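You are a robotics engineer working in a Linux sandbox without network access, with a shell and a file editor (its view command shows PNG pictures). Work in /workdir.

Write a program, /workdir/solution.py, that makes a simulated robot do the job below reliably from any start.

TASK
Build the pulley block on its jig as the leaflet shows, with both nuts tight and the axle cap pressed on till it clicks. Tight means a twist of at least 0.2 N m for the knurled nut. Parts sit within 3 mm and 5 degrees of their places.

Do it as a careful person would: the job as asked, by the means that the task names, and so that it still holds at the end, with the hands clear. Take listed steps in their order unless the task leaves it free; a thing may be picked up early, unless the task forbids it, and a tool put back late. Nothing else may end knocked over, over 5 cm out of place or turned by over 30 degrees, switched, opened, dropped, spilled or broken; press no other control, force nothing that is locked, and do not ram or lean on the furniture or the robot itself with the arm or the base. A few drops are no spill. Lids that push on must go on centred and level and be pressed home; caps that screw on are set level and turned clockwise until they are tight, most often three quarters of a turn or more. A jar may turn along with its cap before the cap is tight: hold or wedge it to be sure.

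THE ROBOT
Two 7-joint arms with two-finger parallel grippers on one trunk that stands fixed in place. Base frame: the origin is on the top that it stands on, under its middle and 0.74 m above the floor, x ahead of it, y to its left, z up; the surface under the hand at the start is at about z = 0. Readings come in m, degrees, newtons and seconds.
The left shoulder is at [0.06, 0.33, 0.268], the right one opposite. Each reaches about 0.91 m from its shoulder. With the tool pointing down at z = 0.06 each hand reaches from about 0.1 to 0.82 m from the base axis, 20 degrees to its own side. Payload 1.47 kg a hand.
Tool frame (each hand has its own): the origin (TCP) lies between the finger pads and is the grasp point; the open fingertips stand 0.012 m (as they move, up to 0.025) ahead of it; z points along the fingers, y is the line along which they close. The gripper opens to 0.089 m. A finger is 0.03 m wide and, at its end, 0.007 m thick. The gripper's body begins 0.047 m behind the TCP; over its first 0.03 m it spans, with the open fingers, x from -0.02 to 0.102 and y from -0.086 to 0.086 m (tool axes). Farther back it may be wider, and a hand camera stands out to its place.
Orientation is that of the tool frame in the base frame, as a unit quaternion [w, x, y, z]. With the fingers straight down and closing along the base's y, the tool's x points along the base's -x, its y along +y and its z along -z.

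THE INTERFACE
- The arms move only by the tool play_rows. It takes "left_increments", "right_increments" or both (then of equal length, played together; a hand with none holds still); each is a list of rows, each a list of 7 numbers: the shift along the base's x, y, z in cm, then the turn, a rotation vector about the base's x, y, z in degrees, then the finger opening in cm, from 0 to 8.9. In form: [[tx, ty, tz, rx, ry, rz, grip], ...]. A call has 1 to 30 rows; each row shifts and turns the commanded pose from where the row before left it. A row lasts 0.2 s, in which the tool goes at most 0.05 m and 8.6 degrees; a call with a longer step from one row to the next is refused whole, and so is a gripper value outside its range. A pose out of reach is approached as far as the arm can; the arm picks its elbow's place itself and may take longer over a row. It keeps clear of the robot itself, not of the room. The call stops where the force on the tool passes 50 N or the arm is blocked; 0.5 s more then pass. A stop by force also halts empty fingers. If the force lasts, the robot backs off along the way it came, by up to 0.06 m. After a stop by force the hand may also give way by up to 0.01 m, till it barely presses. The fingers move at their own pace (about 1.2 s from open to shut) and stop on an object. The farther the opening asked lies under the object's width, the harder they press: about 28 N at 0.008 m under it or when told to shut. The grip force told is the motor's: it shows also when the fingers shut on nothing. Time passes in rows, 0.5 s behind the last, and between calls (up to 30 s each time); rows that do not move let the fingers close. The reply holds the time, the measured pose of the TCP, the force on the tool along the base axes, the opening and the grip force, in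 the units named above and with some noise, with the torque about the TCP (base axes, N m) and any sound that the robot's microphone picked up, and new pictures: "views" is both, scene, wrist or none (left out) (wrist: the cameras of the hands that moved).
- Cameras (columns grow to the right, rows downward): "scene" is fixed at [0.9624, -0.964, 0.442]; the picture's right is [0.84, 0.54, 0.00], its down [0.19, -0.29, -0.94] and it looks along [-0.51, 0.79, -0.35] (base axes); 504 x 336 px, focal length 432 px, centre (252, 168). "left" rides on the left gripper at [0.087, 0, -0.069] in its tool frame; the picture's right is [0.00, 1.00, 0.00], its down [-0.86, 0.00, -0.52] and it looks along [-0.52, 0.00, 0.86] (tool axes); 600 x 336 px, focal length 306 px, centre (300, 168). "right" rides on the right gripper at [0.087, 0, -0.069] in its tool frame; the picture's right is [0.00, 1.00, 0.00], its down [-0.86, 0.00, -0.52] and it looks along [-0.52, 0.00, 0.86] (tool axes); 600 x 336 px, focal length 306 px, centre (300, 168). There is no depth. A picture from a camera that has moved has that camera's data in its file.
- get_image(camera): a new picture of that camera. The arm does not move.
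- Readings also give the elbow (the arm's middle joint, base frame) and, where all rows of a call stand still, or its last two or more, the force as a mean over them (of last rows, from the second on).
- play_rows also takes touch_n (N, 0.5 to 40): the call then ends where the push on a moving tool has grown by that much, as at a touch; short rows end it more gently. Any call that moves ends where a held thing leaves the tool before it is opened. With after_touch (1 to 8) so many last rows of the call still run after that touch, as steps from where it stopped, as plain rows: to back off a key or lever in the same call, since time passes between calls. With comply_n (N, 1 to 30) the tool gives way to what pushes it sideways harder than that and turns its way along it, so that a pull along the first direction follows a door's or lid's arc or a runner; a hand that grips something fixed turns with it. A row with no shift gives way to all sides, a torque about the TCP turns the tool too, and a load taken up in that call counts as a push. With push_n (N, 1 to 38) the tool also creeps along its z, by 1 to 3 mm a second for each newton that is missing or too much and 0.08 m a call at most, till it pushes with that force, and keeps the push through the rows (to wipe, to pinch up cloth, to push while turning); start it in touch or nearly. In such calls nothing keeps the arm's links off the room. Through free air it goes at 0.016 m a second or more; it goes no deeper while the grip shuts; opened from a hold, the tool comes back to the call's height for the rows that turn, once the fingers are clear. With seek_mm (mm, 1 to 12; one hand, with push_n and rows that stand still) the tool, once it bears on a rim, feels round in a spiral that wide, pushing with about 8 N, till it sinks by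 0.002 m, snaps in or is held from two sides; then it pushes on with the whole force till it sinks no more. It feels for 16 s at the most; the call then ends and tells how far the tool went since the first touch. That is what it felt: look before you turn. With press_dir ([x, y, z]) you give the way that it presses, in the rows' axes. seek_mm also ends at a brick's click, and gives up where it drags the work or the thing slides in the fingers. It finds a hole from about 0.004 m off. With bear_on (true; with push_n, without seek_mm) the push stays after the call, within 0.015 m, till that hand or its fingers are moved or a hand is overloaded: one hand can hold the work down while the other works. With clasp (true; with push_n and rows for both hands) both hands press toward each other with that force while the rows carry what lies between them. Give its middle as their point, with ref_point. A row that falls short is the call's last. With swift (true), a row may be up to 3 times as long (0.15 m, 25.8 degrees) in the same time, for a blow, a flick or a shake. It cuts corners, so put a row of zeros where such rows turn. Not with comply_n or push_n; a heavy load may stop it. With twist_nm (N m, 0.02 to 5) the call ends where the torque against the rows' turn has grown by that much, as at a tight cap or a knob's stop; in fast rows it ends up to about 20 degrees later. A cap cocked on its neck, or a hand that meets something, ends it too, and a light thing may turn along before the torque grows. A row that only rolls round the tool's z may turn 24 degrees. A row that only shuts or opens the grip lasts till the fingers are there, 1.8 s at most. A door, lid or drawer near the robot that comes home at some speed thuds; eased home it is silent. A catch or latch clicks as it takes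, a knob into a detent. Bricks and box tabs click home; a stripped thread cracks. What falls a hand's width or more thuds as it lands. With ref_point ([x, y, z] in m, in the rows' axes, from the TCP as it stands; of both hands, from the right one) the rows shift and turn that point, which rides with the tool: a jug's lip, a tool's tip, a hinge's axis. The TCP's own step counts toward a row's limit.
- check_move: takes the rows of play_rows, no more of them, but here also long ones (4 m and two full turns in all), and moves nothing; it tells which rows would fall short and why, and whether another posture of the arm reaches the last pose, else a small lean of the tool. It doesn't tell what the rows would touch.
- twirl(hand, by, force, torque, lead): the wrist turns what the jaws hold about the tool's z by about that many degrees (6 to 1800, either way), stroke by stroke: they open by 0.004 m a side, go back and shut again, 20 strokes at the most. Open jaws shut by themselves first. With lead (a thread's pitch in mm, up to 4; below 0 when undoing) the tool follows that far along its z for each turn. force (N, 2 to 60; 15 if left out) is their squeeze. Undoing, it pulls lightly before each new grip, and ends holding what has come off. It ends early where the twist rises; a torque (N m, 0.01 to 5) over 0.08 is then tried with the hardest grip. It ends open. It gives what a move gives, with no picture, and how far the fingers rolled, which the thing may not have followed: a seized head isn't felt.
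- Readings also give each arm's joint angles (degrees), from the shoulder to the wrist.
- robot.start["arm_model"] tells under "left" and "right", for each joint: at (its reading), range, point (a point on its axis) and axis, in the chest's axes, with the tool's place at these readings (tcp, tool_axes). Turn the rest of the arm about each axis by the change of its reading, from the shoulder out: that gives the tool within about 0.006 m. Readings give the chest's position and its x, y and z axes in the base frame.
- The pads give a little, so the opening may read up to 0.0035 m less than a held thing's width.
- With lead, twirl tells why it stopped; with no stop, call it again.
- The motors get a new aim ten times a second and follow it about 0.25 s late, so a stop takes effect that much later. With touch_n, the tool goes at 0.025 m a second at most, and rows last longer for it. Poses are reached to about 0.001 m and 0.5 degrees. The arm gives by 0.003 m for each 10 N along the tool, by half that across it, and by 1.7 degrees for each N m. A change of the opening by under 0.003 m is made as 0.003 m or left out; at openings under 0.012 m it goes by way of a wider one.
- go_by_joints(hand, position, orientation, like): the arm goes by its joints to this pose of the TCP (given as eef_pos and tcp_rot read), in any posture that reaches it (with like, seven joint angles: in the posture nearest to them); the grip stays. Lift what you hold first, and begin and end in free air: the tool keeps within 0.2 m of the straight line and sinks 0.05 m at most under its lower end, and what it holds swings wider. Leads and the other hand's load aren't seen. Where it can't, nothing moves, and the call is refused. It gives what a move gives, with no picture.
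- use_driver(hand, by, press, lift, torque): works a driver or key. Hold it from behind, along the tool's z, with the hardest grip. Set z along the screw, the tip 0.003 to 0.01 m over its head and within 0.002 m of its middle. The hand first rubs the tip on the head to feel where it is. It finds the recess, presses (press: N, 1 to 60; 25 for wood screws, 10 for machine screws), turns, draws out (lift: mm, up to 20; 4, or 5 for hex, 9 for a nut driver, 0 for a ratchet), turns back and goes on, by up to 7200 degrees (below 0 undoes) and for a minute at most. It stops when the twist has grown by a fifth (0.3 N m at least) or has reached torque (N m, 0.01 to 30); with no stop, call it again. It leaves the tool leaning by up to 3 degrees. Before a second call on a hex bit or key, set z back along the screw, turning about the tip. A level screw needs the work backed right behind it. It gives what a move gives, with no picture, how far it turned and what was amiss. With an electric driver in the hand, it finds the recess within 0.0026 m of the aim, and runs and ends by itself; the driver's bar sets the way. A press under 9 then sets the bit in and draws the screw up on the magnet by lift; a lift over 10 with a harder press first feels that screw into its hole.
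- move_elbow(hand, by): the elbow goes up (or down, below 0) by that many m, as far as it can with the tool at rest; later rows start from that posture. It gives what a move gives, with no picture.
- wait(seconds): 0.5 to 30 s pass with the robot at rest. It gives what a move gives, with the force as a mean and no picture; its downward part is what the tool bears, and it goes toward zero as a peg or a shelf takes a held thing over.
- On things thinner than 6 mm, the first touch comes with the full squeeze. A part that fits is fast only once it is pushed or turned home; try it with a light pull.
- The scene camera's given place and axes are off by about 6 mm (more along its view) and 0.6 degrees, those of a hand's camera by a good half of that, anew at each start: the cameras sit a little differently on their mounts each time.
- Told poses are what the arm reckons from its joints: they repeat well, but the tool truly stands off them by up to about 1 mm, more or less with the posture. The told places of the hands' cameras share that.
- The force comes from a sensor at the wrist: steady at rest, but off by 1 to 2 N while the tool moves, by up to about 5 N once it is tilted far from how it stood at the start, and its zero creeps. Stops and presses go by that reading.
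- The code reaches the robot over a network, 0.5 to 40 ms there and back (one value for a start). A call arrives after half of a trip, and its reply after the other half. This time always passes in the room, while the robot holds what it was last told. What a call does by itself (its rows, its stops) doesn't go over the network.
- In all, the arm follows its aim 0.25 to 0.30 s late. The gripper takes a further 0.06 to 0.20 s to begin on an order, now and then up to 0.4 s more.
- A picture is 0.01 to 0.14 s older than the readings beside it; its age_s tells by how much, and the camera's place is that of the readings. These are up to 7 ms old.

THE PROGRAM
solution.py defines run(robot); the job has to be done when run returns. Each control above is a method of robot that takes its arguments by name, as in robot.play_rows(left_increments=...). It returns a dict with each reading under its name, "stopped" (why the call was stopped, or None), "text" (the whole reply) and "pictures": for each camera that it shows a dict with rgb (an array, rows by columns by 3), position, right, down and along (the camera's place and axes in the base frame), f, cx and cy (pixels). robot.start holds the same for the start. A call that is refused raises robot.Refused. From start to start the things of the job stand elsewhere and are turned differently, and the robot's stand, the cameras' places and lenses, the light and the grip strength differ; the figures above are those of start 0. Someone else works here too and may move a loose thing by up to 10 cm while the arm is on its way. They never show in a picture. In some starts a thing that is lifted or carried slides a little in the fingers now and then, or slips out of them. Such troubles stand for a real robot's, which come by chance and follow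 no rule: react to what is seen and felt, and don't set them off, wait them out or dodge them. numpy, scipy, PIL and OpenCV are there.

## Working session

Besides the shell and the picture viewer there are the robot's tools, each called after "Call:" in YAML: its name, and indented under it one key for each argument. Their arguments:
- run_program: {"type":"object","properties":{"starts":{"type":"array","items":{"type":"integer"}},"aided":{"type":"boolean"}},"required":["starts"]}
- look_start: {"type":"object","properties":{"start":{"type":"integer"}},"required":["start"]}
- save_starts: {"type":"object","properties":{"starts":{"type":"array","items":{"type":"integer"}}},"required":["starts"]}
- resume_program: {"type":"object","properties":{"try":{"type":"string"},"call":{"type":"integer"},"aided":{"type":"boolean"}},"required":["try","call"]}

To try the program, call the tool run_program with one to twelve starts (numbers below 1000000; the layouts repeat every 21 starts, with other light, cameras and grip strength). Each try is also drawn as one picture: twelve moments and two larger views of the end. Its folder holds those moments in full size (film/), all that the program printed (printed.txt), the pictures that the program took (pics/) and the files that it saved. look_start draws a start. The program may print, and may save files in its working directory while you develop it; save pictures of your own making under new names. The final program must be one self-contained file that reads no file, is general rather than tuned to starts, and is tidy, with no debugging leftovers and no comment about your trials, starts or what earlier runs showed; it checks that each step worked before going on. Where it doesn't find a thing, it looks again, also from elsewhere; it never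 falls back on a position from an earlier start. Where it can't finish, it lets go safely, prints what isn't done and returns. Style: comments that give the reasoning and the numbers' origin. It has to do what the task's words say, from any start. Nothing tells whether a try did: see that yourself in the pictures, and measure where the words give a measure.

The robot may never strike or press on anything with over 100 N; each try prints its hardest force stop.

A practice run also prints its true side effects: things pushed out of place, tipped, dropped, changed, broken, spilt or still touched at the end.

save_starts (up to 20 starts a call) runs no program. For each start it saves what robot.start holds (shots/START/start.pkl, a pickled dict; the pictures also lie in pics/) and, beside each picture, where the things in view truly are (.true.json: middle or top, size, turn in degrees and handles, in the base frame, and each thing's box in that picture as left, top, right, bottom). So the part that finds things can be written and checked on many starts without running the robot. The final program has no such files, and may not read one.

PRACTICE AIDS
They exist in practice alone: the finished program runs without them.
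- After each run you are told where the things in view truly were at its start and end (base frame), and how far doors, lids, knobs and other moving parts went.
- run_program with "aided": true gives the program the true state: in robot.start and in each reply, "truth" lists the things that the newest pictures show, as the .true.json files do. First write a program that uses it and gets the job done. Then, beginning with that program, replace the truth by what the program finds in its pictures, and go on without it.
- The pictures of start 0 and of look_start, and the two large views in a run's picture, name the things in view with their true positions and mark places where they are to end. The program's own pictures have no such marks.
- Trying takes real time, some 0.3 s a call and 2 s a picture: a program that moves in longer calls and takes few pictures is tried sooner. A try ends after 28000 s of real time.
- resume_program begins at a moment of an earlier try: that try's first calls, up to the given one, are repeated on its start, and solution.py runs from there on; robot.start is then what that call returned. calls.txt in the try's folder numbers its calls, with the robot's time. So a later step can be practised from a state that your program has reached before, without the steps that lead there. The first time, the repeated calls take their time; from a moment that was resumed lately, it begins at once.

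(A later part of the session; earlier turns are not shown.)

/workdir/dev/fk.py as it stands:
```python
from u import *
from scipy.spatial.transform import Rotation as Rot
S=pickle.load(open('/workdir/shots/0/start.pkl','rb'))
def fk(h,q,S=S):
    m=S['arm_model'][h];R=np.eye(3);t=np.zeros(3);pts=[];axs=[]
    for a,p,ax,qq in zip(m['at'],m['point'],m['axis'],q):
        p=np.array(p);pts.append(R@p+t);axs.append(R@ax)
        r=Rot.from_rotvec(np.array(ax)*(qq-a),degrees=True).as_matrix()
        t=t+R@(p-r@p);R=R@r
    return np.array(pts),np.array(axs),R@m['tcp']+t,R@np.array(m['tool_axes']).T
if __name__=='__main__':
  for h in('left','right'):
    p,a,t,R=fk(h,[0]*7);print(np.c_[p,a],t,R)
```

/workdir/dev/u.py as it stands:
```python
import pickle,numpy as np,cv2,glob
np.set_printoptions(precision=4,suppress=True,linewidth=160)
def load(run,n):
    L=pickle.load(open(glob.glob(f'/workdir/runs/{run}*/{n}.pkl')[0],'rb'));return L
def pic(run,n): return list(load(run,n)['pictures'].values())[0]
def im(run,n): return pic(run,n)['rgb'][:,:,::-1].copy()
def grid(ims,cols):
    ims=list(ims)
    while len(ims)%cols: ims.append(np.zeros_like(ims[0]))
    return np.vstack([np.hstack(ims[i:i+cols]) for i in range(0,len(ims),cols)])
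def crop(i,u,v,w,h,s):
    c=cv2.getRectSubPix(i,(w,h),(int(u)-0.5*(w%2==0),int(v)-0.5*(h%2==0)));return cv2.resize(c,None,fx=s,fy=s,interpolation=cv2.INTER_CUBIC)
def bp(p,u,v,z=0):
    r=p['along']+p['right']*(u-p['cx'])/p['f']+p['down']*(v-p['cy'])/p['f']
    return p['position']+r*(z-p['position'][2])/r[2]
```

```bash
cd /workdir && ls start0/pics shots/0 shots/0/pics runs/008_start0 | head -150; cat shots/0/pics/*scene.true.json | head -60; cat dev/lay.py
```

```text
runs/008_start0:
bush0_done.pkl
bush0_look.pkl
bush0_over.pkl
bush0_shut.pkl
bush1_done.pkl
bush1_look.pkl
bush1_over.pkl
bush1_shut.pkl
bush2_done.pkl
bush2_look.pkl
bush2_over.pkl
bush2_shut.pkl
cal_left_00.pkl
cal_left_01.pkl
cal_left_02.pkl
cal_left_03.pkl
cal_left_04.pkl
cal_right_00.pkl
cal_right_01.pkl
cal_right_02.pkl
cal_right_03.pkl
cal_right_04.pkl
calls.txt
cap_done.pkl
cap_look.pkl
cap_over.pkl
cap_shut.pkl
end.pkl
eye_done.pkl
eye_look.pkl
eye_over.pkl
eye_shut.pkl
film
film.png
hook_done.pkl
hook_look.pkl
hook_over.pkl
hook_shut.pkl
nut0_done.pkl
nut0_look.pkl
nut0_over.pkl
nut0_shut.pkl
nut2_done.pkl
nut2_look.pkl
nut2_over.pkl
nut2_shut.pkl
pics
pl0_done.pkl
pl0_look.pkl
pl0_over.pkl
pl0_shut.pkl
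pl1_done.pkl
pl1_look.pkl
pl1_over.pkl
pl1_shut.pkl
pl2_done.pkl
pl2_look.pkl
pl2_over.pkl
pl2_shut.pkl
printed.txt
sheave0_done.pkl
sheave0_look.pkl
sheave0_over.pkl
sheave0_shut.pkl
sheave1_done.pkl
sheave1_look.pkl
sheave1_over.pkl
sheave1_shut.pkl
sheave2_done.pkl
sheave2_look.pkl
sheave2_over.pkl
sheave2_shut.pkl
solution.py
spacer00_done.pkl
spacer00_look.pkl
spacer00_over.pkl
spacer00_shut.pkl
spacer02_done.pkl
spacer02_look.pkl
spacer02_over.pkl
spacer02_shut.pkl
spacer20_done.pkl
spacer20_look.pkl
spacer20_over.pkl
spacer20_shut.pkl
spacer22_done.pkl
spacer22_look.pkl
spacer22_over.pkl
spacer22_shut.pkl
washer0_done.pkl
washer0_look.pkl
washer0_over.pkl
washer0_shut.pkl
washer2_done.pkl
washer2_look.pkl
washer2_over.pkl
washer2_shut.pkl

shots/0:
pics
start.pkl

shots/0/pics:
000_left.json
000_left.png
000_left.true.json
000_right.json
000_right.png
000_right.true.json
000_scene.json
000_scene.png
000_scene.true.json

start0/pics:
000_left.json
000_left.png
000_right.json
000_right.png
000_scene.json
000_scene.png
{"time_s": 0.0, "things": [{"name": "bronze bush", "centre": [0.501, 0.453, 0.008], "size": [0.016, 0.016, 0.016], "yaw": 101.0, "tilt": 0, "foot_top_z": [0.0, 0.016]}, {"name": "iron sheave", "centre": [0.603, 0.053, 0.007], "size": [0.052, 0.052, 0.014], "yaw": -113.0, "tilt": 0, "foot_top_z": [0.0, 0.015], "box": [337, 181, 358, 194]}, {"name": "steel spacer", "centre": [0.354, 0.012, 0.008], "size": [0.014, 0.014, 0.016], "yaw": -101.0, "tilt": 0, "foot_top_z": [0.0, 0.016], "box": [256, 169, 261, 176]}, {"name": "steel spacer", "centre": [0.578, 0.339, 0.008], "size": [0.014, 0.014, 0.016], "yaw": -153.0, "tilt": 0, "foot_top_z": [0.0, 0.016]}, {"name": "divider plate", "centre": [0.526, -0.336, 0.02], "size": [0.122, 0.058, 0.003], "yaw": 85.0, "tilt":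 0, "foot_top_z": [0.018, 0.021], "box": [215, 223, 260, 250]}, {"name": "bronze bush", "centre": [0.308, 0.271, 0.008], "size": [0.016, 0.016, 0.016], "yaw": 117.0, "tilt": 0, "foot_top_z": [0.0, 0.016]}, {"name": "iron sheave", "centre": [0.615, 0.245, 0.007], "size": [0.052, 0.052, 0.014], "yaw": 108.0, "tilt": 0, "foot_top_z": [0.0, 0.015], "box": [366, 162, 385, 173]}, {"name": "load hook", "centre": [0.553, -0.521, 0.008], "size": [0.104, 0.066, 0.022], "yaw": -58.0, "tilt": 0, "foot_top_z": [-0.003, 0.019], "box": [167, 271, 203, 314]}, {"name": "rope eye", "centre": [0.357, -0.572, 0.008], "size": [0.053, 0.032, 0.016], "yaw": 78.0, "tilt": 1, "foot_top_z": [0.0, 0.016], "box": [69, 259, 100, 280]}, {"name": "divider plate", "centre": [0.445, -0.305, 0.02], "size": [0.122, 0.058, 0.003], "yaw": 88.0, "tilt": 0, "foot_top_z": [0.018, 0.021], "box": [194, 208, 236, 232]}, {"name": "iron sheave", "centre": [0.354, 0.186, 0.007], "size": [0.052, 0.052, 0.014], "yaw": -162.0, "tilt": 0, "foot_top_z": [0.0, 0.015], "box": [280, 152, 296, 161]}, {"name": "steel spacer", "centre": [0.387, 0.399, 0.008], "size": [0.014, 0.014, 0.016], "yaw": -156.0, "tilt": 0, "foot_top_z": [0.0, 0.016]}, {"name": "steel spacer", "centre": [0.434, 0.166, 0.008], "size": [0.014, 0.014, 0.016], "yaw": -85.0, "tilt": 0, "foot_top_z": [0.0, 0.016]}, {"name": "outer cheek", "centre": [0.366, -0.336, 0.02], "size": [0.122, 0.058, 0.004], "yaw": 88.0, "tilt": 0, "foot_top_z": [0.018, 0.022], "box": [156, 204, 199, 227]}, {"name": "flat washer", "centre": [0.383, -0.185, 0.016], "size": [0.024, 0.024, 0.002], "yaw": 90.0, "tilt": 0, "foot_top_z": [0.015, 0.017], "box": [221, 193, 231, 198]}, {"name": "flat washer", "centre": [0.382, -0.125, 0.016], "size": [0.024, 0.024, 0.002], "yaw": 89.0, "tilt":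 0, "foot_top_z": [0.015, 0.017], "box": [235, 185, 244, 190]}]}import json,pickle,collections,numpy as np
A=collections.defaultdict(list)
for s in range(23):
    T={}
    for c in ('scene','left','right'):
        for t in json.load(open(f'shots/{s}/pics/000_{c}.true.json'))['things']:
            T[(t['name'],tuple(t.get('centre',t.get('top'))))]=t
    d=pickle.load(open(f'shots/{s}/start.pkl','rb'))
    print(s,dict(collections.Counter(k[0].split()[-1] for k in T)),d['left_eef_pos'],d['right_eef_pos'],d['chest position'],d['pictures']['left']['f'],d['pictures']['right']['f'])
    for k,t in T.items(): A[k[0]].append(list(k[1])+t['size']+[t['yaw'],t['tilt']])
np.set_printoptions(precision=3,suppress=True,linewidth=150)
for k,v in A.items():
    v=np.array(v);print(k,len(v),'\n ',v.min(0),'\n ',v.max(0))
```

View /workdir/start0/pics/000_scene.png

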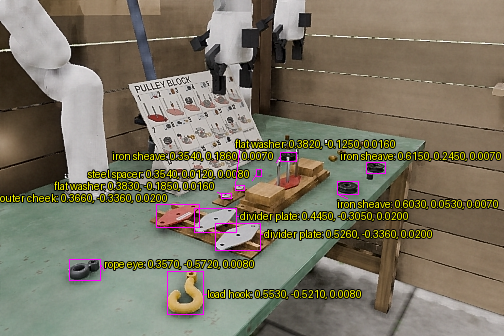

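View /workdir/runs/008_start0/film.png

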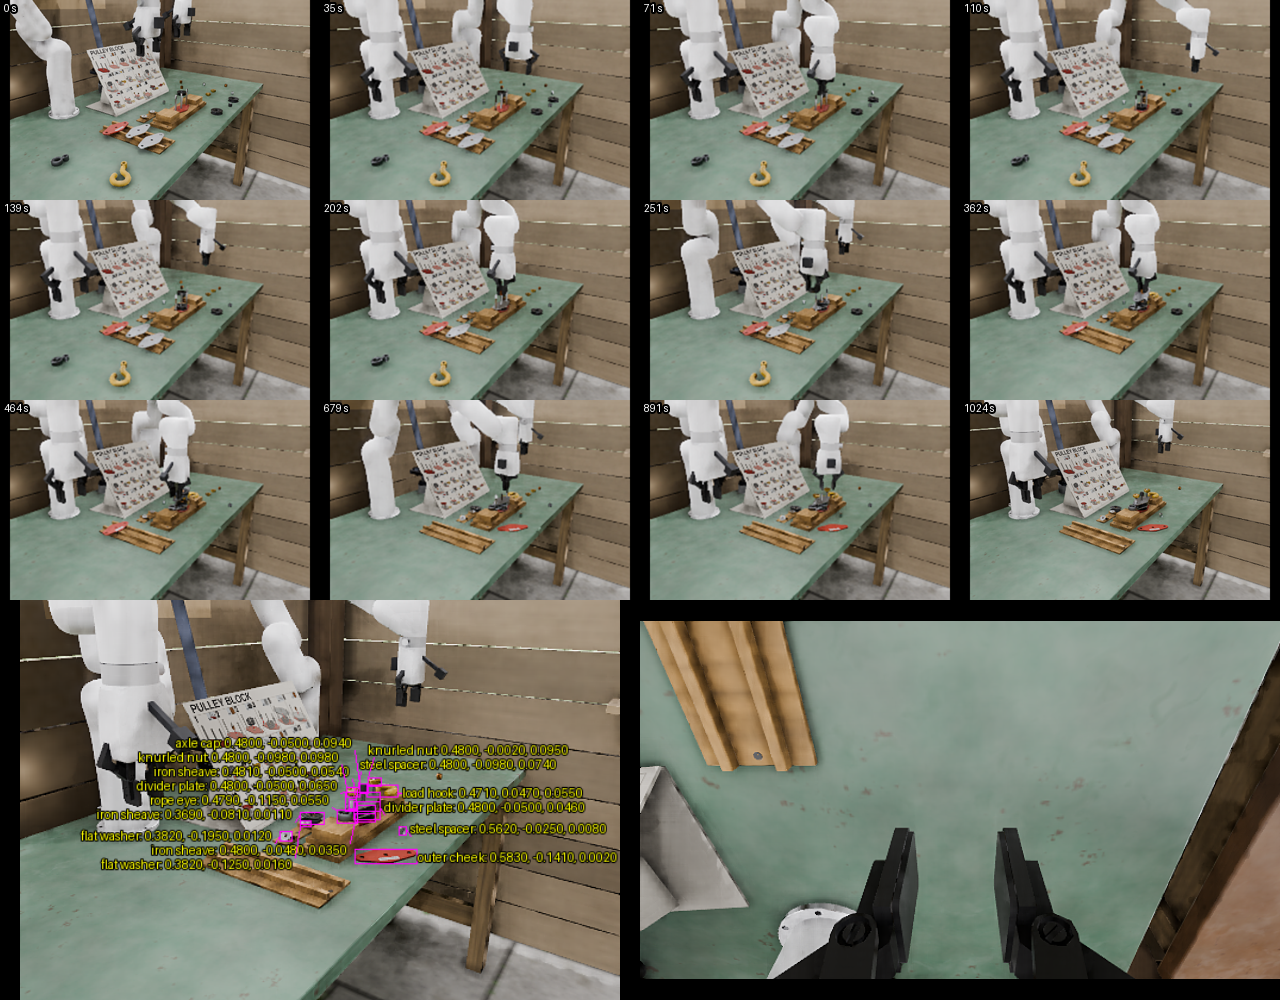

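```bash
cd /workdir/dev && python -c "
from fk import *
for h in ('left','right'):
    print(S['arm_model'][h]['range'])
    p,a,t,R=fk(h,[0]*7);print(np.c_[p,a],t,R)
"
cd /workdir; python - <<'E'
import json,numpy as np
for s in range(21):
    T={}
    for c in ('scene','left','right'):
        for t in json.load(open(f'shots/{s}/pics/000_{c}.true.json'))['things']:
            T[(t['name'],tuple(t.get('centre',t.get('top'))))]=t
    o=[]
    for (n,c),t in T.items():
        r=min(np.hypot(c[0]-.06,c[1]-.33),np.hypot(c[0]-.06,c[1]+.33))
        if r<0.26 and n not in('leaflet',):o.append((n.split()[-1],c[:2],round(r,3)))
    print(s,len(T),o)
E
grep -n "hardest\|press" runs/008_start0/printed.txt | head; tail -30 runs/008_start0/calls.txt
```

```text
[[-175.0, 175.0], [-116.0, 118.0], [-175.0, 175.0], [-3.0, 181.0], [-175.0, 175.0], [-95.0, 178.0], [-175.0, 175.0]]
[[ 0.06    0.33    0.      0.      0.     -1.    ]
 [ 0.06    0.33    0.     -0.      1.      0.    ]
 [ 0.06    0.33    0.293   0.0001 -0.     -1.    ]
 [ 0.1125  0.33    0.293  -0.      1.      0.    ]
 [ 0.0349  0.33    0.6356  0.0001  0.0001 -1.    ]
 [ 0.0349  0.33    0.6356  0.      1.      0.0001]
 [-0.041   0.33    0.7327  0.      0.0001 -1.    ]] [-0.041   0.33    0.8825] [[-1.     -0.0001 -0.    ]
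 [ 0.0001 -1.     -0.0001]
 [-0.     -0.0001  1.    ]]
[[-175.0, 175.0], [-116.0, 118.0], [-175.0, 175.0], [-3.0, 181.0], [-175.0, 175.0], [-95.0, 178.0], [-175.0, 175.0]]
[[ 0.06   -0.33    0.      0.      0.      1.    ]
 [ 0.06   -0.33    0.      0.0001  1.      0.    ]
 [ 0.06   -0.33    0.293   0.     -0.      1.    ]
 [ 0.1125 -0.33    0.293   0.0001  1.      0.    ]
 [ 0.0349 -0.33    0.6355 -0.      0.      1.    ]
 [ 0.0349 -0.33    0.6355  0.0001  1.      0.    ]
 [-0.0411 -0.33    0.7326  0.0002 -0.      1.    ]] [-0.0411 -0.33    0.8824] [[-1.     -0.0001  0.0002]
 [ 0.0001 -1.     -0.    ]
 [ 0.0002 -0.      1.    ]]
0 16 [('bush', (0.308, 0.271), np.float64(0.255))]
1 16 []
2 16 [('eye', (0.289, -0.368), np.float64(0.232)), ('spacer', (0.311, 0.304), np.float64(0.252))]
3 16 [('eye', (0.303, -0.418), np.float64(0.258))]
4 16 [('eye', (0.299, -0.427), np.float64(0.258))]
5 16 [('eye', (0.268, -0.343), np.float64(0.208)), ('sheave', (0.225, 0.318), np.float64(0.165))]
6 16 [('sheave', (0.281, 0.355), np.float64(0.222))]
7 16 [('eye', (0.227, -0.353), np.float64(0.169))]
8 16 [('bush', (0.286, 0.217), np.float64(0.253)), ('sheave', (0.228, 0.373), np.float64(0.173))]
9 16 [('sheave', (0.249, 0.311), np.float64(0.19)), ('spacer', (0.222, 0.389), np.float64(0.172))]
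10 16 [('sheave', (0.211, 0.328), np.float64(0.151))]
11 16 [('bush', (0.262, 0.405), np.float64(0.215)), ('spacer', (0.245, 0.253), np.float64(0.2))]
12 16 []
13 16 []
14 16 [('spacer', (0.262, 0.4), np.float64(0.214))]
15 16 [('sheave', (0.268, 0.336), np.float64(0.208))]
16 16 []
17 16 [('eye', (0.231, -0.257), np.float64(0.186))]
18 16 [('bush', (0.3, 0.283), np.float64(0.245))]
19 16 [('eye', (0.224, -0.297), np.float64(0.167))]
20 16 [('sheave', (0.299, 0.402), np.float64(0.25)), ('eye', (0.221, -0.262), np.float64(0.175))]
217:{'stopped': None, 'hardest press of base, trunk or arm so far': '93 N', 'stops so far': 3, 'fingers rolled': 1130.0, 'strokes': 7}
219:{'stopped': 'the grip shut on nothing', 'hardest press of base, trunk or arm so far': '93 N', 'stops so far': 3, 'fingers rolled': 309.0, 'strokes': 3}
225:{'stopped': None, 'hardest press of base, trunk or arm so far': '93 N', 'stops so far': 3, 'fingers rolled': 1130.0, 'strokes': 7}
227:{'stopped': None, 'hardest press of base, trunk or arm so far': '93 N', 'stops so far': 3, 'fingers rolled': 900.0, 'strokes': 6}
229:{'stopped': 'the twist at the wrist rose to the torque asked for', 'hardest press of base, trunk or arm so far': '93 N', 'stops so far': 3, 'fingers rolled': 309.0, 'strokes': 4}
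236:press t 1012.0 p [0.4803, -0.0548, 0.0908] e [  0.1  -5.4 -30.6] [-0.49 -0.65 -0.08] F [-11.6, 6.4, 28.5] M [0.2, 0.06, 0.04] w 0.0168 27.9 
237:{'stopped': None, 'heard': 'snap', 'hardest press of base, trunk or arm so far': '93 N', 'stops so far': 3}
352 819.2 s play_rows
353 821.4 s go_by_joints
354 823.2 s play_rows
355 824.1 s play_rows
356 826.5 s play_rows
357 891.1 s twirl
358 952.8 s twirl
359 989.1 s twirl
360 989.9 s play_rows
361 990.8 s play_rows
362 994.3 s go_by_joints
363 995.9 s play_rows
364 996.8 s play_rows
365 997.8 s play_rows
366 998.5 s play_rows
367 999.9 s play_rows
368 1000.8 s play_rows
369 1002.4 s play_rows
370 1004.4 s go_by_joints
371 1005.3 s play_rows
372 1006.3 s play_rows
373 1008.5 s play_rows
374 1012.0 s play_rows
375 1014.0 s play_rows
376 1015.0 s play_rows
377 1015.9 s play_rows
378 1018.5 s go_by_joints
379 1020.0 s play_rows
380 1021.0 s play_rows
381 1023.8 s go_by_joints
```

```bash
cd /workdir/dev && python -c "
from u import *
r='008_start42'
cv2.imwrite('../view/a.png',grid([im(r,n) for n in ['bush1_look','bush1_shut','bush1_over','sheave1_look','sheave1_shut','sheave1_over','spacer02_look','spacer02_shut','spacer02_over','nut0_look','nut0_shut','nut0_over']],3))
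cv2.imwrite('../view/b.png',grid([im(r,n) for n in ['eye_look','eye_shut','eye_over','hook_look','hook_shut','hook_over','pl0_look','pl0_shut','pl0_over','washer2_look','cap_look','cap_over']],3))
"
```

```text
(no output)
```

View /workdir/view/a.png

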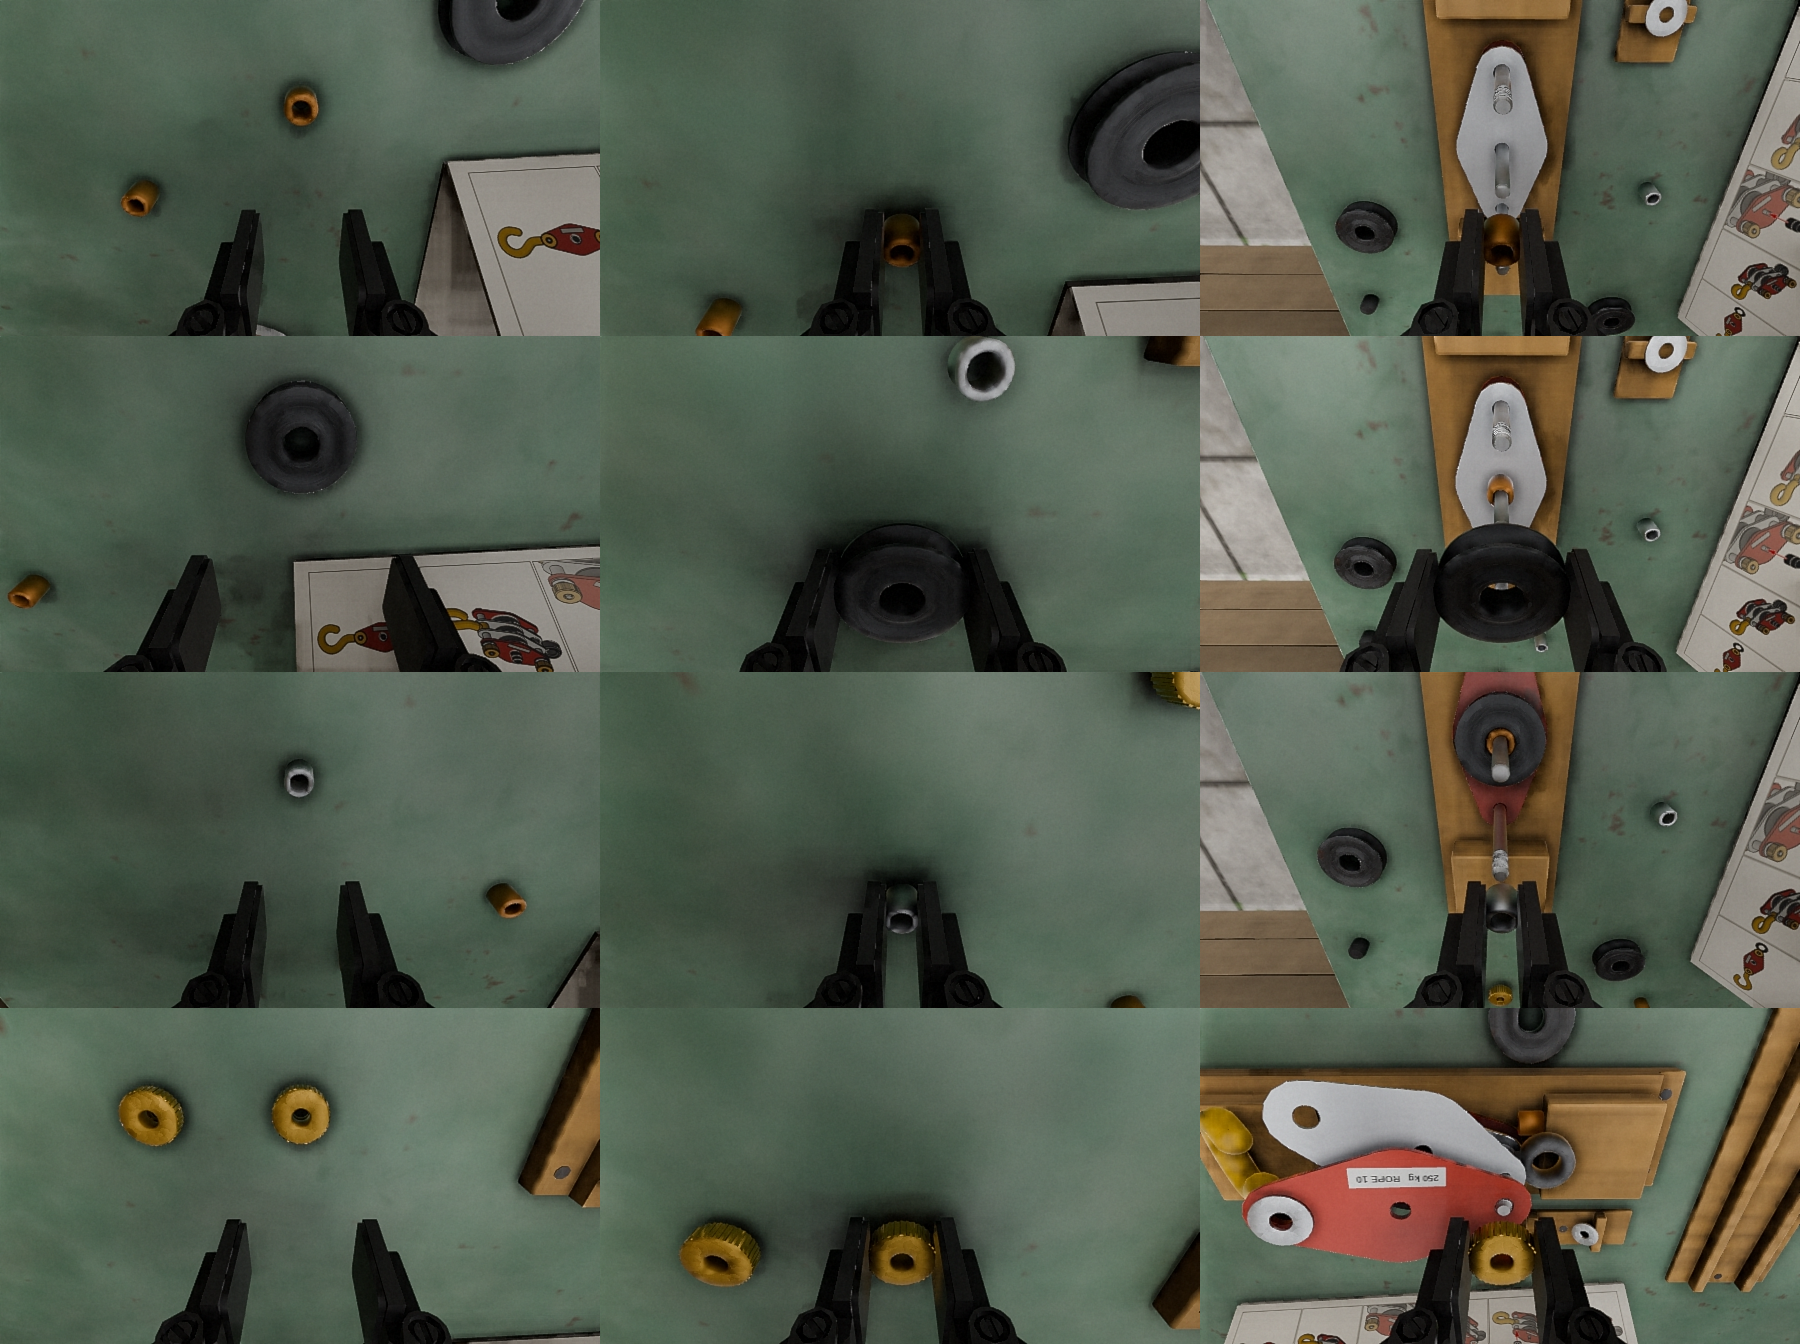

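View /workdir/view/b.png

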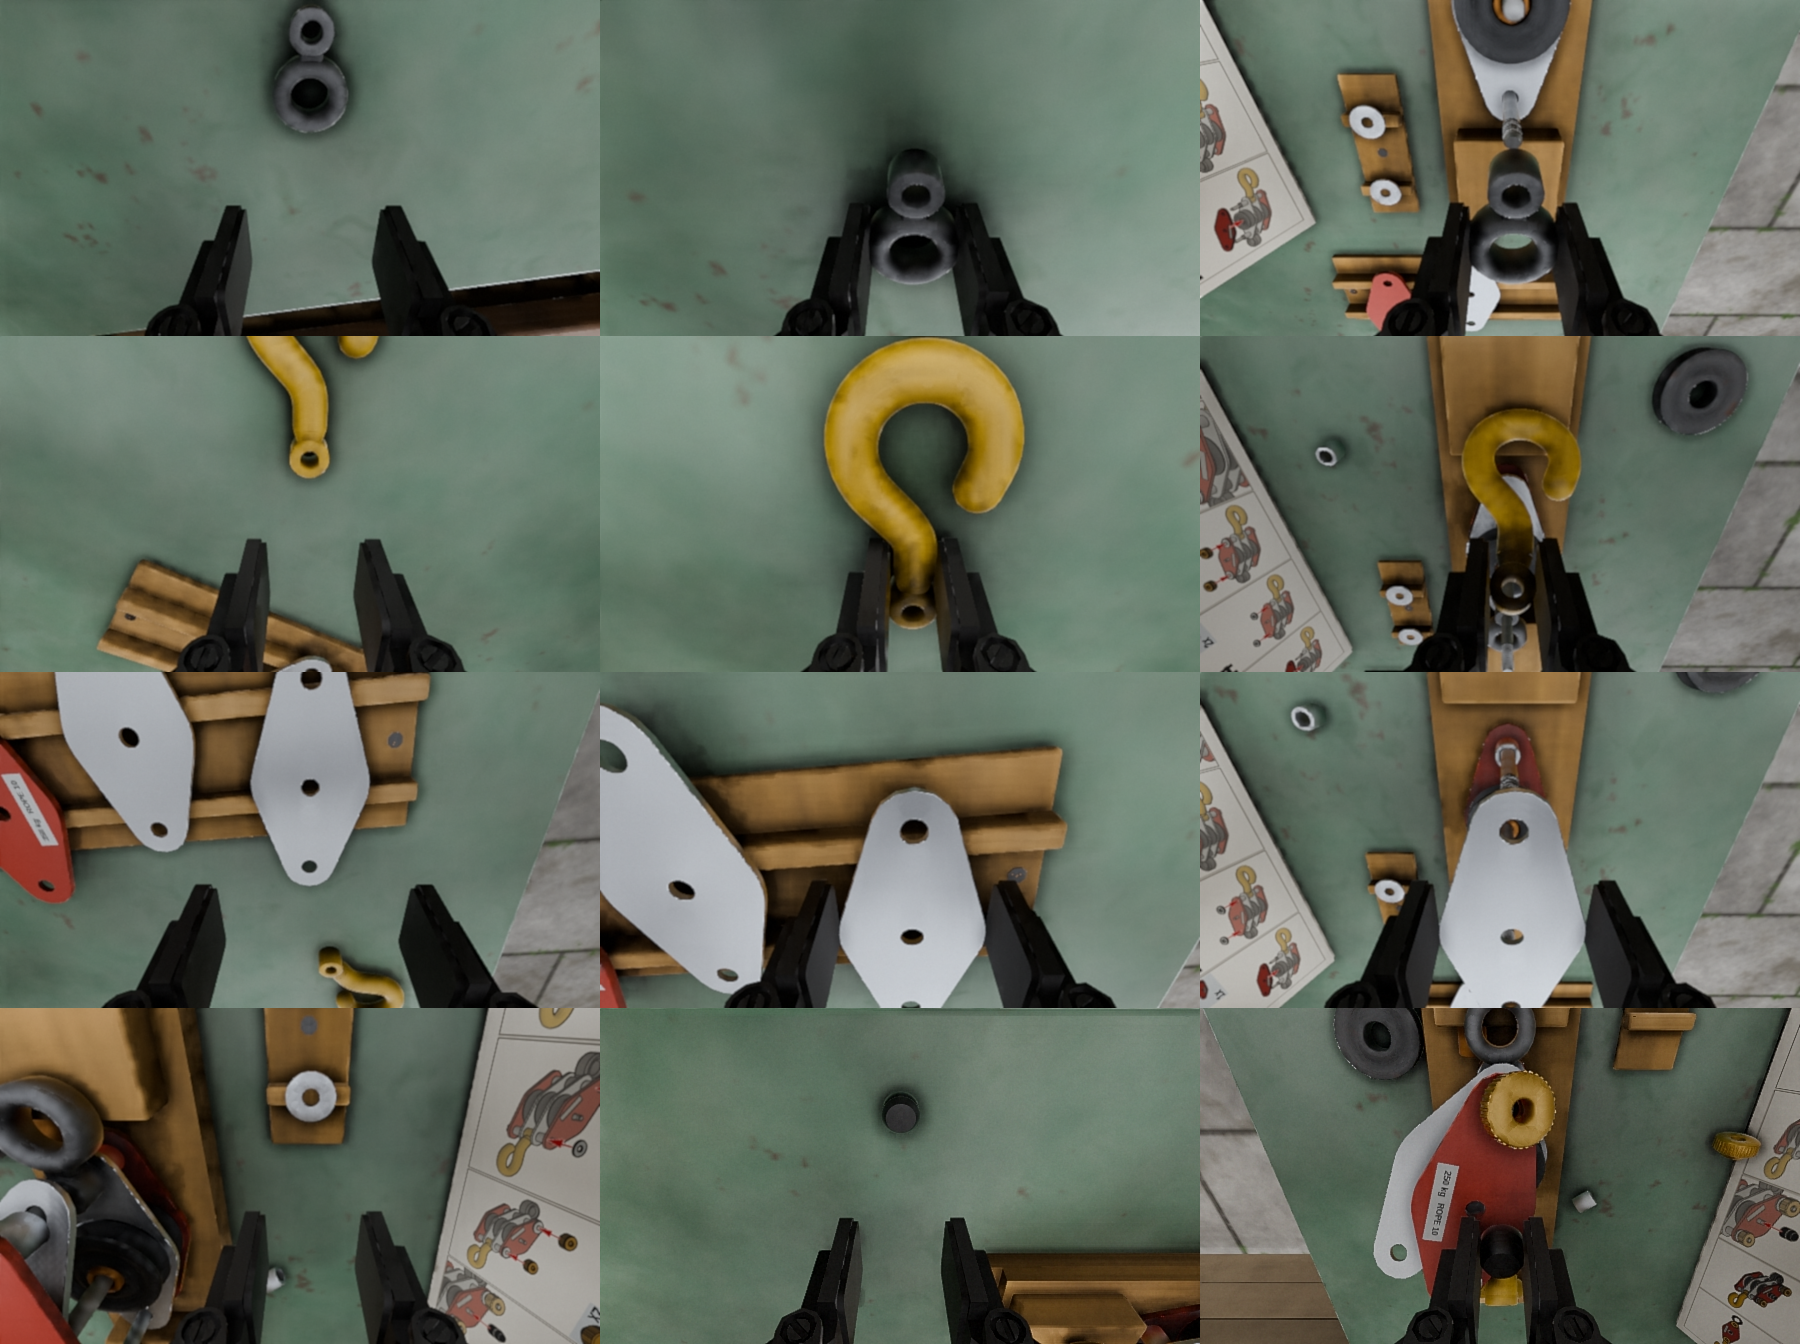

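```bash
cd /workdir && grep -n -B2 -A3 "left the tool\|held thing" runs/008_start*/printed.txt | cut -c1-230 | head -60; cd dev; python - <<'E'
from u import *
import os
for r in ['008_start21','008_start0']:
    seen=set()
    fs=sorted(glob.glob(f'/workdir/runs/{r}/*.pkl'),key=lambda f:pickle.load(open(f,'rb'))['time_s'])
    for f in fs:
        L=pickle.load(open(f,'rb'))
        for t in L['truth']:
            if 'centre' in t and t.get('tilt',0)>8 and t['name']!='leaflet':
                k=(t['name'],tuple(np.round(t['centre'],2)))
                if k not in seen: seen.add(k);print(r,os.path.basename(f),t['name'],t['centre'],t['tilt'])
E
```

```text
runs/008_start0/printed.txt-174-   [-0.0021, 0.0009, 0.0]
runs/008_start0/printed.txt-175-   bottom at 0.1115
runs/008_start0/printed.txt:176:STOP stopped in row 1 (right hand): the held thing left the tool; the commanded 
runs/008_start0/printed.txt-177-washer0 shut t 587.0 p [0.3828, -0.185, 0.0417] e [0.1 0.  0. ] [0. 0. 0.] F [-0.2, -0.5, 0.4] M [0.06, 0.0, 0.01] w 0.0 20.7 
runs/008_start0/printed.txt-178-washer0 up t 588.4 p [0.3823, -0.185, 0.15] e [-0.7  0.   0. ] [-0.   -0.11  0.  ] F [-0.1, -0.1, 0.1] M [0.02, -0.02, 0.0] w 0.0 20.4 
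runs/008_start0/printed.txt-179-   truth outer cheek [0.475, -0.053, 0.114] 90.0 10 hand [0.4803, -0.0979, 0.1498]
--
runs/008_start0/printed.txt-193-washer2 touch t 643.1 p [0.3822, -0.1254, 0.0402] e [0. 0. 0.] [0. 0. 0.] F [-0.1, -0.3, 0.1] M [0.04, 0.02, 0.01] w 0.0301 0.1 
runs/008_start0/printed.txt-194-washer2 shut t 646.2 p [0.3823, -0.1239, 0.0414] e [0.3 1.1 0.9] [ 0.   -0.16  0.  ] F [0.5, -0.3, 2.9] M [0.05, -0.04, 0.0] w 0.0 22.0 
runs/008_start0/printed.txt:195:STOP stopped in row 3 (right hand): the held thing left the tool; the commanded 
runs/008_start0/printed.txt-196-washer2 up t 647.1 p [0.381, -0.1247, 0.0953] e [0. 0. 0.] [0. 0. 0.] F [-0.3, -0.4, -0.4] M [0.04, -0.02, 0.0] w 0.0 22.4 
runs/008_start0/printed.txt-197-STOP stopped in row 3 (right hand): the force on the tool changed by as much as 
runs/008_start0/printed.txt-198-washer2 enter t 654.4 p [0.4804, -0.0014, 0.1332] e [0. 0. 0.] [0. 0. 0.] F [-0.2, -0.3, 0.7] M [0.05, 0.01, 0.0] w 0.0 22.4 
--
runs/008_start21/printed.txt-45-   bottom at 0.0898
runs/008_start21/printed.txt-46-sheave1 shut t 227.1 p [0.3541, 0.1865, 0.0237] e [0.1 0.5 0.1] [-0.11  0.34  0.23] F [-0.1, -0.3, 0.7] M [0.0, -0.03, 0.0] w 0.0508 27.3 
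runs/008_start21/printed.txt:47:STOP stopped in row 5 (left hand): the held thing left the tool; the commanded p
runs/008_start21/printed.txt-48-sheave1 up t 228.8 p [0.3545, 0.1865, 0.1501] e [0. 0. 0.] [0. 0. 0.] F [-0.2, -0.1, 0.4] M [0.01, -0.06, 0.01] w 0.0256 1.3 
runs/008_start21/printed.txt-49-STOP stopped in row 6 (left hand): the force on the tool changed by as much as w
runs/008_start21/printed.txt-50-sheave1 enter t 234.8 p [0.4802, -0.0494, 0.12] e [0. 0. 0.] [0. 0. 0.] F [-0.6, 0.2, 1.0] M [0.0, -0.07, 0.03] w 0.0 19.9 
--
runs/008_start21/printed.txt-152-spacer22 shut t 544.4 p [0.3534, 0.0118, 0.0315] e [-0.6 -0.2  0.5] [ 0.08 -0.24  0.16] F [-0.2, -0.1, 0.4] M [0.0, -0.05, 0.01] w 0.0136 27.9 
runs/008_start21/printed.txt-153-spacer22 up t 545.8 p [0.3537, 0.0122, 0.1504] e [-0.3  0.2  0.4] [ 0.08 -0.24  0.16] F [-0.3, 0.1, -0.4] M [-0.02, -0.06, 0.01] w 0.0136 27.7 
runs/008_start21/printed.txt:154:STOP stopped (left hand): the held thing left the tool; the commanded pose is now the measured one
runs/008_start21/printed.txt-155-STOP stopped in row 9 (left hand): the force on the tool changed by as much as w
runs/008_start21/printed.txt-156-spacer22 enter t 552.4 p [0.4809, -0.0018, 0.1324] e [0. 0. 0.] [0. 0. 0.] F [-0.4, 0.2, 1.6] M [-0.02, -0.08, 0.01] w 0.0 20.5 
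runs/008_start21/printed.txt-157-   bottom at 0.1009
--
runs/008_start21/printed.txt-174-   bottom at 0.0814
runs/008_start21/printed.txt-175-washer0 shut t 628.2 p [0.3827, -0.1846, 0.0411] e [-0.3  0.4  1. ] [ 0.11  0.   -0.  ] F [-0.2, -0.3, 3.0] M [0.02, 0.05, 0.01] w 0.0 21.7 
runs/008_start21/printed.txt:176:STOP stopped in row 3 (right hand): the held thing left the tool; the commanded 
runs/008_start21/printed.txt-177-washer0 up t 629.1 p [0.3826, -0.1854, 0.0962] e [0. 0. 0.] [0. 0. 0.] F [0.6, 0.4, 0.0] M [-0.08, 0.08, 0.0] w 0.0 20.6 
runs/008_start21/printed.txt-178-STOP stopped in row 9 (right hand): the force on the tool changed by as much as 
runs/008_start21/printed.txt-179-washer0 enter t 635.9 p [0.4803, -0.0981, 0.1279] e [0. 0. 0.] [0. 0. 0.] F [0.6, -0.4, 0.3] M [0.04, 0.06, 0.0] w 0.0 20.2 
--
runs/008_start21/printed.txt-205-   bottom at 0.1014
runs/008_start21/printed.txt-206-nut0 shut t 750.5 p [0.4798, 0.2448, 0.0276] e [-0.2 -0.2 -0.4] [ 0.11  0.23 -0.11] F [-0.3, 0.2, 0.5] M [-0.04, -0.04, 0.04] w 0.0264 27.6 
runs/008_start21/printed.txt:207:STOP stopped in row 5 (left hand): the held thing left the tool; the commanded p
runs/008_start21/printed.txt-208-nut0 up t 752.0 p [0.4793, 0.2452, 0.1501] e [0. 0. 0.] [0. 0. 0.] F [-0.4, 0.3, 0.2] M [-0.06, -0.07, 0.04] w 0.0 9.0 
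runs/008_start21/printed.txt-209-STOP stopped in row 9 (left hand): the force on the tool changed by as much as w
runs/008_start21/printed.txt-210-nut0 enter t 759.7 p [0.4801, -0.098, 0.1282] e [0. 0. 0.] [0. 0. 0.] F [-0.4, 0.2, 1.4] M [-0.02, -0.05, 0.03] w 0.0 20.2 
--
runs/008_start42/printed.txt-170-   [-0.0021, -0.0031, 0.0002]
runs/008_start42/printed.txt-171-   bottom at 0.1068
runs/008_start42/printed.txt:172:STOP stopped in row 1 (right hand): the held thing left the tool; the commanded 
runs/008_start42/printed.txt-173-washer0 shut t 591.7 p [0.3835, -0.1853, 0.0416] e [0.1 0.  0. ] [0. 0. 0.] F [-0.2, -0.1, 0.2] M [0.03, 0.0, -0.01] w 0.0 18.7 
runs/008_start42/printed.txt-174-washer0 up t 593.0 p [0.3832, -0.1848, 0.1503] e [0.2 0.2 0.3] [-0.   -0.23 -0.  ] F [0.5, -0.1, 0.2] M [0.02, 0.07, -0.01] w 0.0 18.9 
runs/008_start42/printed.txt-175-STOP stopped in row 8 (right hand): the force on the tool changed by as much as 
--
runs/008_start42/printed.txt-212-twirl t 763.8 p [0.4809, -0.0966, 0.1437] q [0.002, 0.906, -0.424, -0.006] F [0.2, 0.0, 0.7] M [0.01, 0.03, 0.03] w 0.0 20.0 J [34.5, 30.4, 13.4, 90.4, -7.1, 60.7, -0.5]
runs/008_start42/printed.txt-213-{'stopped': 'the grip shut on nothing', 'hardest press of base, trunk or arm so far': '98 N', 'stops so far': '4, the hardest at 50 N', 'fingers rolled': 590.0, 'strokes': 4}
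runs/008_start42/printed.txt:214:STOP stopped in row 1 (left hand): the held thing left the tool; the commanded p
runs/008_start42/printed.txt-215-nut2 shut t 775.1 p [0.4787, 0.3167, 0.0275] e [-0.3 -0.3 -0.5] [-0.23 -0.11 -0.11] F [0.6, -0.5, 0.5] M [0.04, 0.04, 0.03] w 0.0264 25.6 
runs/008_start42/printed.txt-216-nut2 up t 776.8 p [0.4785, 0.3174, 0.1503] e [-0.5  0.4  0.3] [-0.23  0.   -0.11] F [0.5, 0.1, -0.6] M [-0.02, 0.09, 0.03] w 0.0264 26.3 
runs/008_start42/printed.txt-217-   truth flat washer [0.5, -0.01, 0.113] -74.0 10 hand [0.4802, -0.0019, 0.1498]
--
runs/008_start63/printed.txt-147-   [0.0013, -0.0002, 0.0]
runs/008_start63/printed.txt-148-   bottom at 0.0819
runs/008_start63/printed.txt:149:STOP stopped in row 1 (right hand): the held thing left the tool; the commanded 
runs/008_start63/printed.txt-150-washer0 shut t 518.6 p [0.3836, -0.1849, 0.0415] e [0.1 0.  0. ] [0. 0. 0.] F [0.0, -0.3, 0.7] M [0.04, 0.04, -0.01] w 0.0 19.6 
008_start21 hook_over.pkl load hook [0.484, 0.028, 0.096] 51
008_start21 hook_done.pkl load hook [0.488, 0.038, 0.08] 40
008_start21 pl1_done.pkl divider plate [0.479, -0.054, 0.096] 19
008_start21 bush2_done.pkl divider plate [0.48, -0.052, 0.094] 13
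008_start21 bush2_done.pkl bronze bush [0.483, -0.049, 0.104] 11
008_start21 sheave2_done.pkl bronze bush [0.482, -0.055, 0.102] 14
008_start21 spacer20_over.pkl iron sheave [0.485, -0.072, 0.108] 9
008_start21 spacer20_over.pkl bronze bush [0.484, -0.072, 0.098] 14
008_start21 spacer20_done.pkl iron sheave [0.597, -0.067, 0.007] 180
008_start21 spacer20_done.pkl bronze bush [0.514, -0.071, 0.031] 90
008_start21 spacer20_done.pkl steel spacer [0.481, -0.1, 0.107] 25
008_start21 pl2_done.pkl outer cheek [0.48, -0.049, 0.078] 9
008_start0 hook_done.pkl load hook [0.48, 0.042, 0.08] 39
008_start0 pl1_done.pkl divider plate [0.48, -0.052, 0.096] 18
008_start0 bush2_done.pkl divider plate [0.48, -0.051, 0.094] 13
008_start0 bush2_done.pkl bronze bush [0.484, -0.049, 0.104] 10
008_start0 sheave2_done.pkl iron sheave [0.484, -0.053, 0.102] 13
008_start0 spacer22_done.pkl steel spacer [0.482, -0.005, 0.113] 12
008_start0 pl2_done.pkl iron sheave [0.486, -0.056, 0.101] 14
008_start0 pl2_done.pkl steel spacer [0.497, -0.014, 0.11] 14
008_start0 pl2_done.pkl bronze bush [0.486, -0.056, 0.102] 17
008_start0 pl2_done.pkl outer cheek [0.475, -0.053, 0.114] 10
008_start0 washer0_over.pkl flat washer [0.382, -0.195, 0.012] 35
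008_start0 washer0_done.pkl steel spacer [0.499, -0.015, 0.108] 15
008_start0 washer2_done.pkl iron sheave [0.369, -0.081, 0.011] 173
008_start0 washer2_done.pkl bronze bush [0.369, -0.082, 0.008] 178
```

```bash
cd /workdir/dev && python - <<'E'
from u import *
ims=[]
for s in range(21):
    S=pickle.load(open(f'../shots/{s}/start.pkl','rb'));I=S['pictures']['scene']['rgb'][40:300,40:440,::-1].copy();cv2.putText(I,str(s),(5,20),0,.7,(0,255,255),2);ims.append(I)
cv2.imwrite('../view/a.png',grid(ims[1:],5))
E
grep -h "hook up\|hook shut\|eye up\|eye shut\|sheave0 up\|sheave0 shut\|pl2 up" ../runs/008*/printed.txt | cut -c1-200; grep -h -A0 "truth" ../runs/008_start21/printed.txt | head -20;  grep -h "shut" ../runs/008_start21/printed.txt | head -9 | cut -c1-60
```

```text
sheave0 shut t 84.2 p [0.615, 0.2452, 0.0236] e [0.  0.2 0. ] [0.   0.23 0.11] F [0.2, -0.3, 0.2] M [0.0, 0.0, 0.02] w 0.0509 28.1 
sheave0 up t 85.8 p [0.6142, 0.2452, 0.1498] e [-0.8  0.2 -0.2] [0.   0.11 0.11] F [0.0, 0.2, -1.5] M [-0.02, 0.0, 0.0] w 0.0509 27.6 
eye shut t 245.1 p [0.3553, -0.5815, 0.0266] e [ 0.4  0.3 -0.1] [-0.09 -0.07 -0.18] F [-0.1, -0.7, 0.2] M [0.05, 0.02, 0.0] w 0.0323 28.2 
eye up t 246.7 p [0.3546, -0.5814, 0.1508] e [-0.3  0.4  0.8] [-0.09 -0.07 -0.18] F [0.2, -0.2, -1.2] M [0.02, 0.05, 0.0] w 0.0323 27.6 
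hook shut t 272.2 p [0.5636, -0.538, 0.0232] e [ 0.  -0.  -0.3] [ 0.1  -0.06  0.  ] F [0.0, -0.5, 0.2] M [0.07, 0.01, 0.01] w 0.0552 27.1 
hook up t 273.9 p [0.5633, -0.5378, 0.1499] e [-0.3  0.2 -0.1] [0.16 0.04 0.  ] F [0.0, -0.5, -2.5] M [0.05, 0.0, 0.01] w 0.0552 27.2 
pl2 up t 539.5 p [0.3651, -0.3357, 0.1495] e [-0.9  0.3 -0.5] [0.08 0.08 0.  ] F [0.4, -0.5, -1.2] M [0.08, 0.05, 0.0] w 0.0579 27.4 
sheave0 shut t 75.8 p [0.6152, 0.2449, 0.0242] e [ 0.2 -0.1  0.6] [-0.   -0.    0.11] F [-0.1, 0.0, 0.3] M [0.01, -0.03, -0.02] w 0.0508 27.4 
sheave0 up t 77.5 p [0.6148, 0.245, 0.1498] e [-0.2  0.  -0.2] [-0.   -0.    0.11] F [0.1, 0.0, -1.3] M [0.02, 0.0, 0.01] w 0.0508 27.4 
eye shut t 286.7 p [0.3545, -0.5814, 0.027] e [-0.4  0.4  0.3] [ 0.32 -0.03  0.07] F [0.0, -0.1, 0.5] M [0.02, 0.02, 0.01] w 0.0324 28.1 
eye up t 288.2 p [0.3545, -0.5813, 0.1506] e [-0.4  0.5  0.6] [ 0.16 -0.02  0.07] F [0.2, -0.3, -0.9] M [0.02, 0.02, 0.01] w 0.0324 27.5 
hook shut t 313.0 p [0.5366, -0.4947, 0.0269] e [ 0.   0.  -0.1] [ 0.04 -0.16  0.36] F [-0.1, 0.4, 0.2] M [-0.02, 0.02, 0.01] w 0.018 27.9 
hook up t 314.7 p [0.536, -0.4951, 0.1498] e [-0.6 -0.4 -0.2] [ 0.2  -0.11  0.2 ] F [0.2, -0.1, -1.8] M [0.06, 0.04, 0.01] w 0.018 28.5 
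pl2 up t 607.0 p [0.3658, -0.3237, 0.1493] e [-0.6 -0.2 -0.7] [-0.08  0.08 -0.  ] F [0.5, -0.2, -1.4] M [0.02, 0.07, -0.01] w 0.058 27.0 
sheave0 shut t 74.1 p [0.6154, 0.2451, 0.0236] e [0.4 0.1 0. ] [-0.11  0.11  0.  ] F [0.2, 0.1, 0.0] M [-0.03, 0.01, 0.01] w 0.0508 25.6 
sheave0 up t 75.7 p [0.6145, 0.245, 0.1494] e [-0.5  0.  -0.6] [0.   0.34 0.  ] F [-0.1, 0.3, -2.1] M [-0.04, -0.01, 0.0] w 0.0508 25.7 
eye shut t 237.3 p [0.3548, -0.5813, 0.027] e [-0.1  0.5  0.3] [-0.16  0.02 -0.02] F [0.0, 0.4, 0.2] M [-0.01, 0.03, 0.01] w 0.0324 25.9 
eye up t 238.9 p [0.3551, -0.5813, 0.1502] e [0.2 0.5 0.2] [-0.16  0.02  0.07] F [0.3, 0.5, -1.1] M [-0.07, 0.05, 0.01] w 0.0324 25.7 
hook shut t 263.3 p [0.5362, -0.495, 0.0274] e [-0.4 -0.3  0.4] [-0.  -0.   0.1] F [0.8, 0.4, 0.2] M [-0.06, -0.01, 0.06] w 0.018 25.7 
hook up t 265.0 p [0.5363, -0.4953, 0.1497] e [-0.3 -0.6 -0.3] [0.16 0.04 0.1 ] F [0.1, 0.3, -2.4] M [0.02, 0.04, 0.0] w 0.018 26.4 
pl2 up t 557.7 p [0.3654, -0.323, 0.1495] e [-1.   0.5 -0.5] [0. 0. 0.] F [0.1, 0.1, -1.8] M [0.02, 0.02, 0.0] w 0.058 25.0 
sheave0 shut t 72.8 p [0.6153, 0.2447, 0.0243] e [ 0.3 -0.3  0.7] [-0.11  0.    0.  ] F [0.0, -0.7, 0.8] M [0.03, 0.0, 0.01] w 0.0 22.1 
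sheave0 up t 74.4 p [0.6145, 0.2453, 0.1499] e [-0.5  0.3 -0.1] [-0.11  0.    0.  ] F [-0.2, -0.3, -0.5] M [0.04, -0.03, 0.0] w 0.0 21.7 
eye shut t 286.0 p [0.355, -0.5815, 0.0266] e [ 0.1  0.3 -0.1] [0.09 0.07 0.07] F [0.0, -0.1, 0.0] M [0.0, -0.03, 0.01] w 0.0323 27.1 
eye up t 287.6 p [0.3547, -0.5811, 0.1505] e [-0.2  0.7  0.5] [0.18 0.14 0.07] F [0.0, -0.2, -1.2] M [0.02, 0.01, 0.0] w 0.0323 26.6 
hook shut t 315.5 p [0.5637, -0.5378, 0.0236] e [0.1 0.2 0.1] [0.16 0.04 0.1 ] F [-0.2, 0.2, 0.1] M [-0.04, -0.04, 0.01] w 0.0551 25.8 
hook up t 317.0 p [0.5633, -0.5377, 0.149] e [-0.3  0.3 -1. ] [0.16 0.04 0.  ] F [-0.1, -0.3, -2.6] M [0.01, 0.0, 0.0] w 0.0551 26.6 
pl2 up t 488.3 p [0.3659, -0.3362, 0.1496] e [-0.1 -0.2 -0.4] [-0.   -0.16  0.  ] F [0.1, -0.4, -1.4] M [0.04, 0.03, 0.0] w 0.0581 26.0 
   truth bronze bush [0.48, -0.05, 0.128] 11.0 1 hand [0.4797, -0.0499, 0.1498]
--
   truth iron sheave [0.48, -0.05, 0.133] 18.0 0 hand [0.4802, -0.0498, 0.1497]
--
   truth steel spacer [0.48, -0.098, 0.131] 113.0 0 hand [0.4797, -0.0983, 0.1501]
--
   truth steel spacer [0.48, -0.002, 0.127] 114.0 0 hand [0.4808, -0.0021, 0.1499]
--
   truth divider plate [0.48, -0.05, 0.13] 90.0 0 hand [0.4802, -0.0382, 0.1499]
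--
   truth rope eye [0.48, -0.116, 0.131] 90.0 0 hand [0.4798, -0.1258, 0.15]
--
   truth divider plate [0.48, -0.05, 0.13] 90.0 0 hand [0.4795, -0.0625, 0.1502]
--
   truth bronze bush [0.48, -0.051, 0.129] 68.0 1 hand [0.4802, -0.0499, 0.1503]
--
   truth iron sheave [0.48, -0.05, 0.133] 157.0 0 hand [0.4802, -0.05, 0.1495]
--
   truth steel spacer [0.48, -0.099, 0.127] -175.0 0 hand [0.48, -0.0983, 0.1499]
--
bush0 shut t 47.6 p [0.5006, 0.4533, 0.0298] e [-0.4  0.3 -0
sheave0 shut t 75.8 p [0.6152, 0.2449, 0.0242] e [ 0.2 -0.1 
spacer00 shut t 100.5 p [0.5784, 0.3391, 0.031] e [0.4 0.1 0
spacer02 shut t 128.5 p [0.3871, 0.3992, 0.0308] e [ 0.1  0.
pl0 shut t 159.0 p [0.5274, -0.3237, 0.0394] e [ 0.3 -0.2  0
bush1 shut t 187.2 p [0.3082, 0.2715, 0.0302] e [0.2 0.5 0.2
sheave1 shut t 227.1 p [0.3541, 0.1865, 0.0237] e [0.1 0.5 0
eye shut t 286.7 p [0.3545, -0.5814, 0.027] e [-0.4  0.4  0.
hook shut t 313.0 p [0.5366, -0.4947, 0.0269] e [ 0.   0.  -
```

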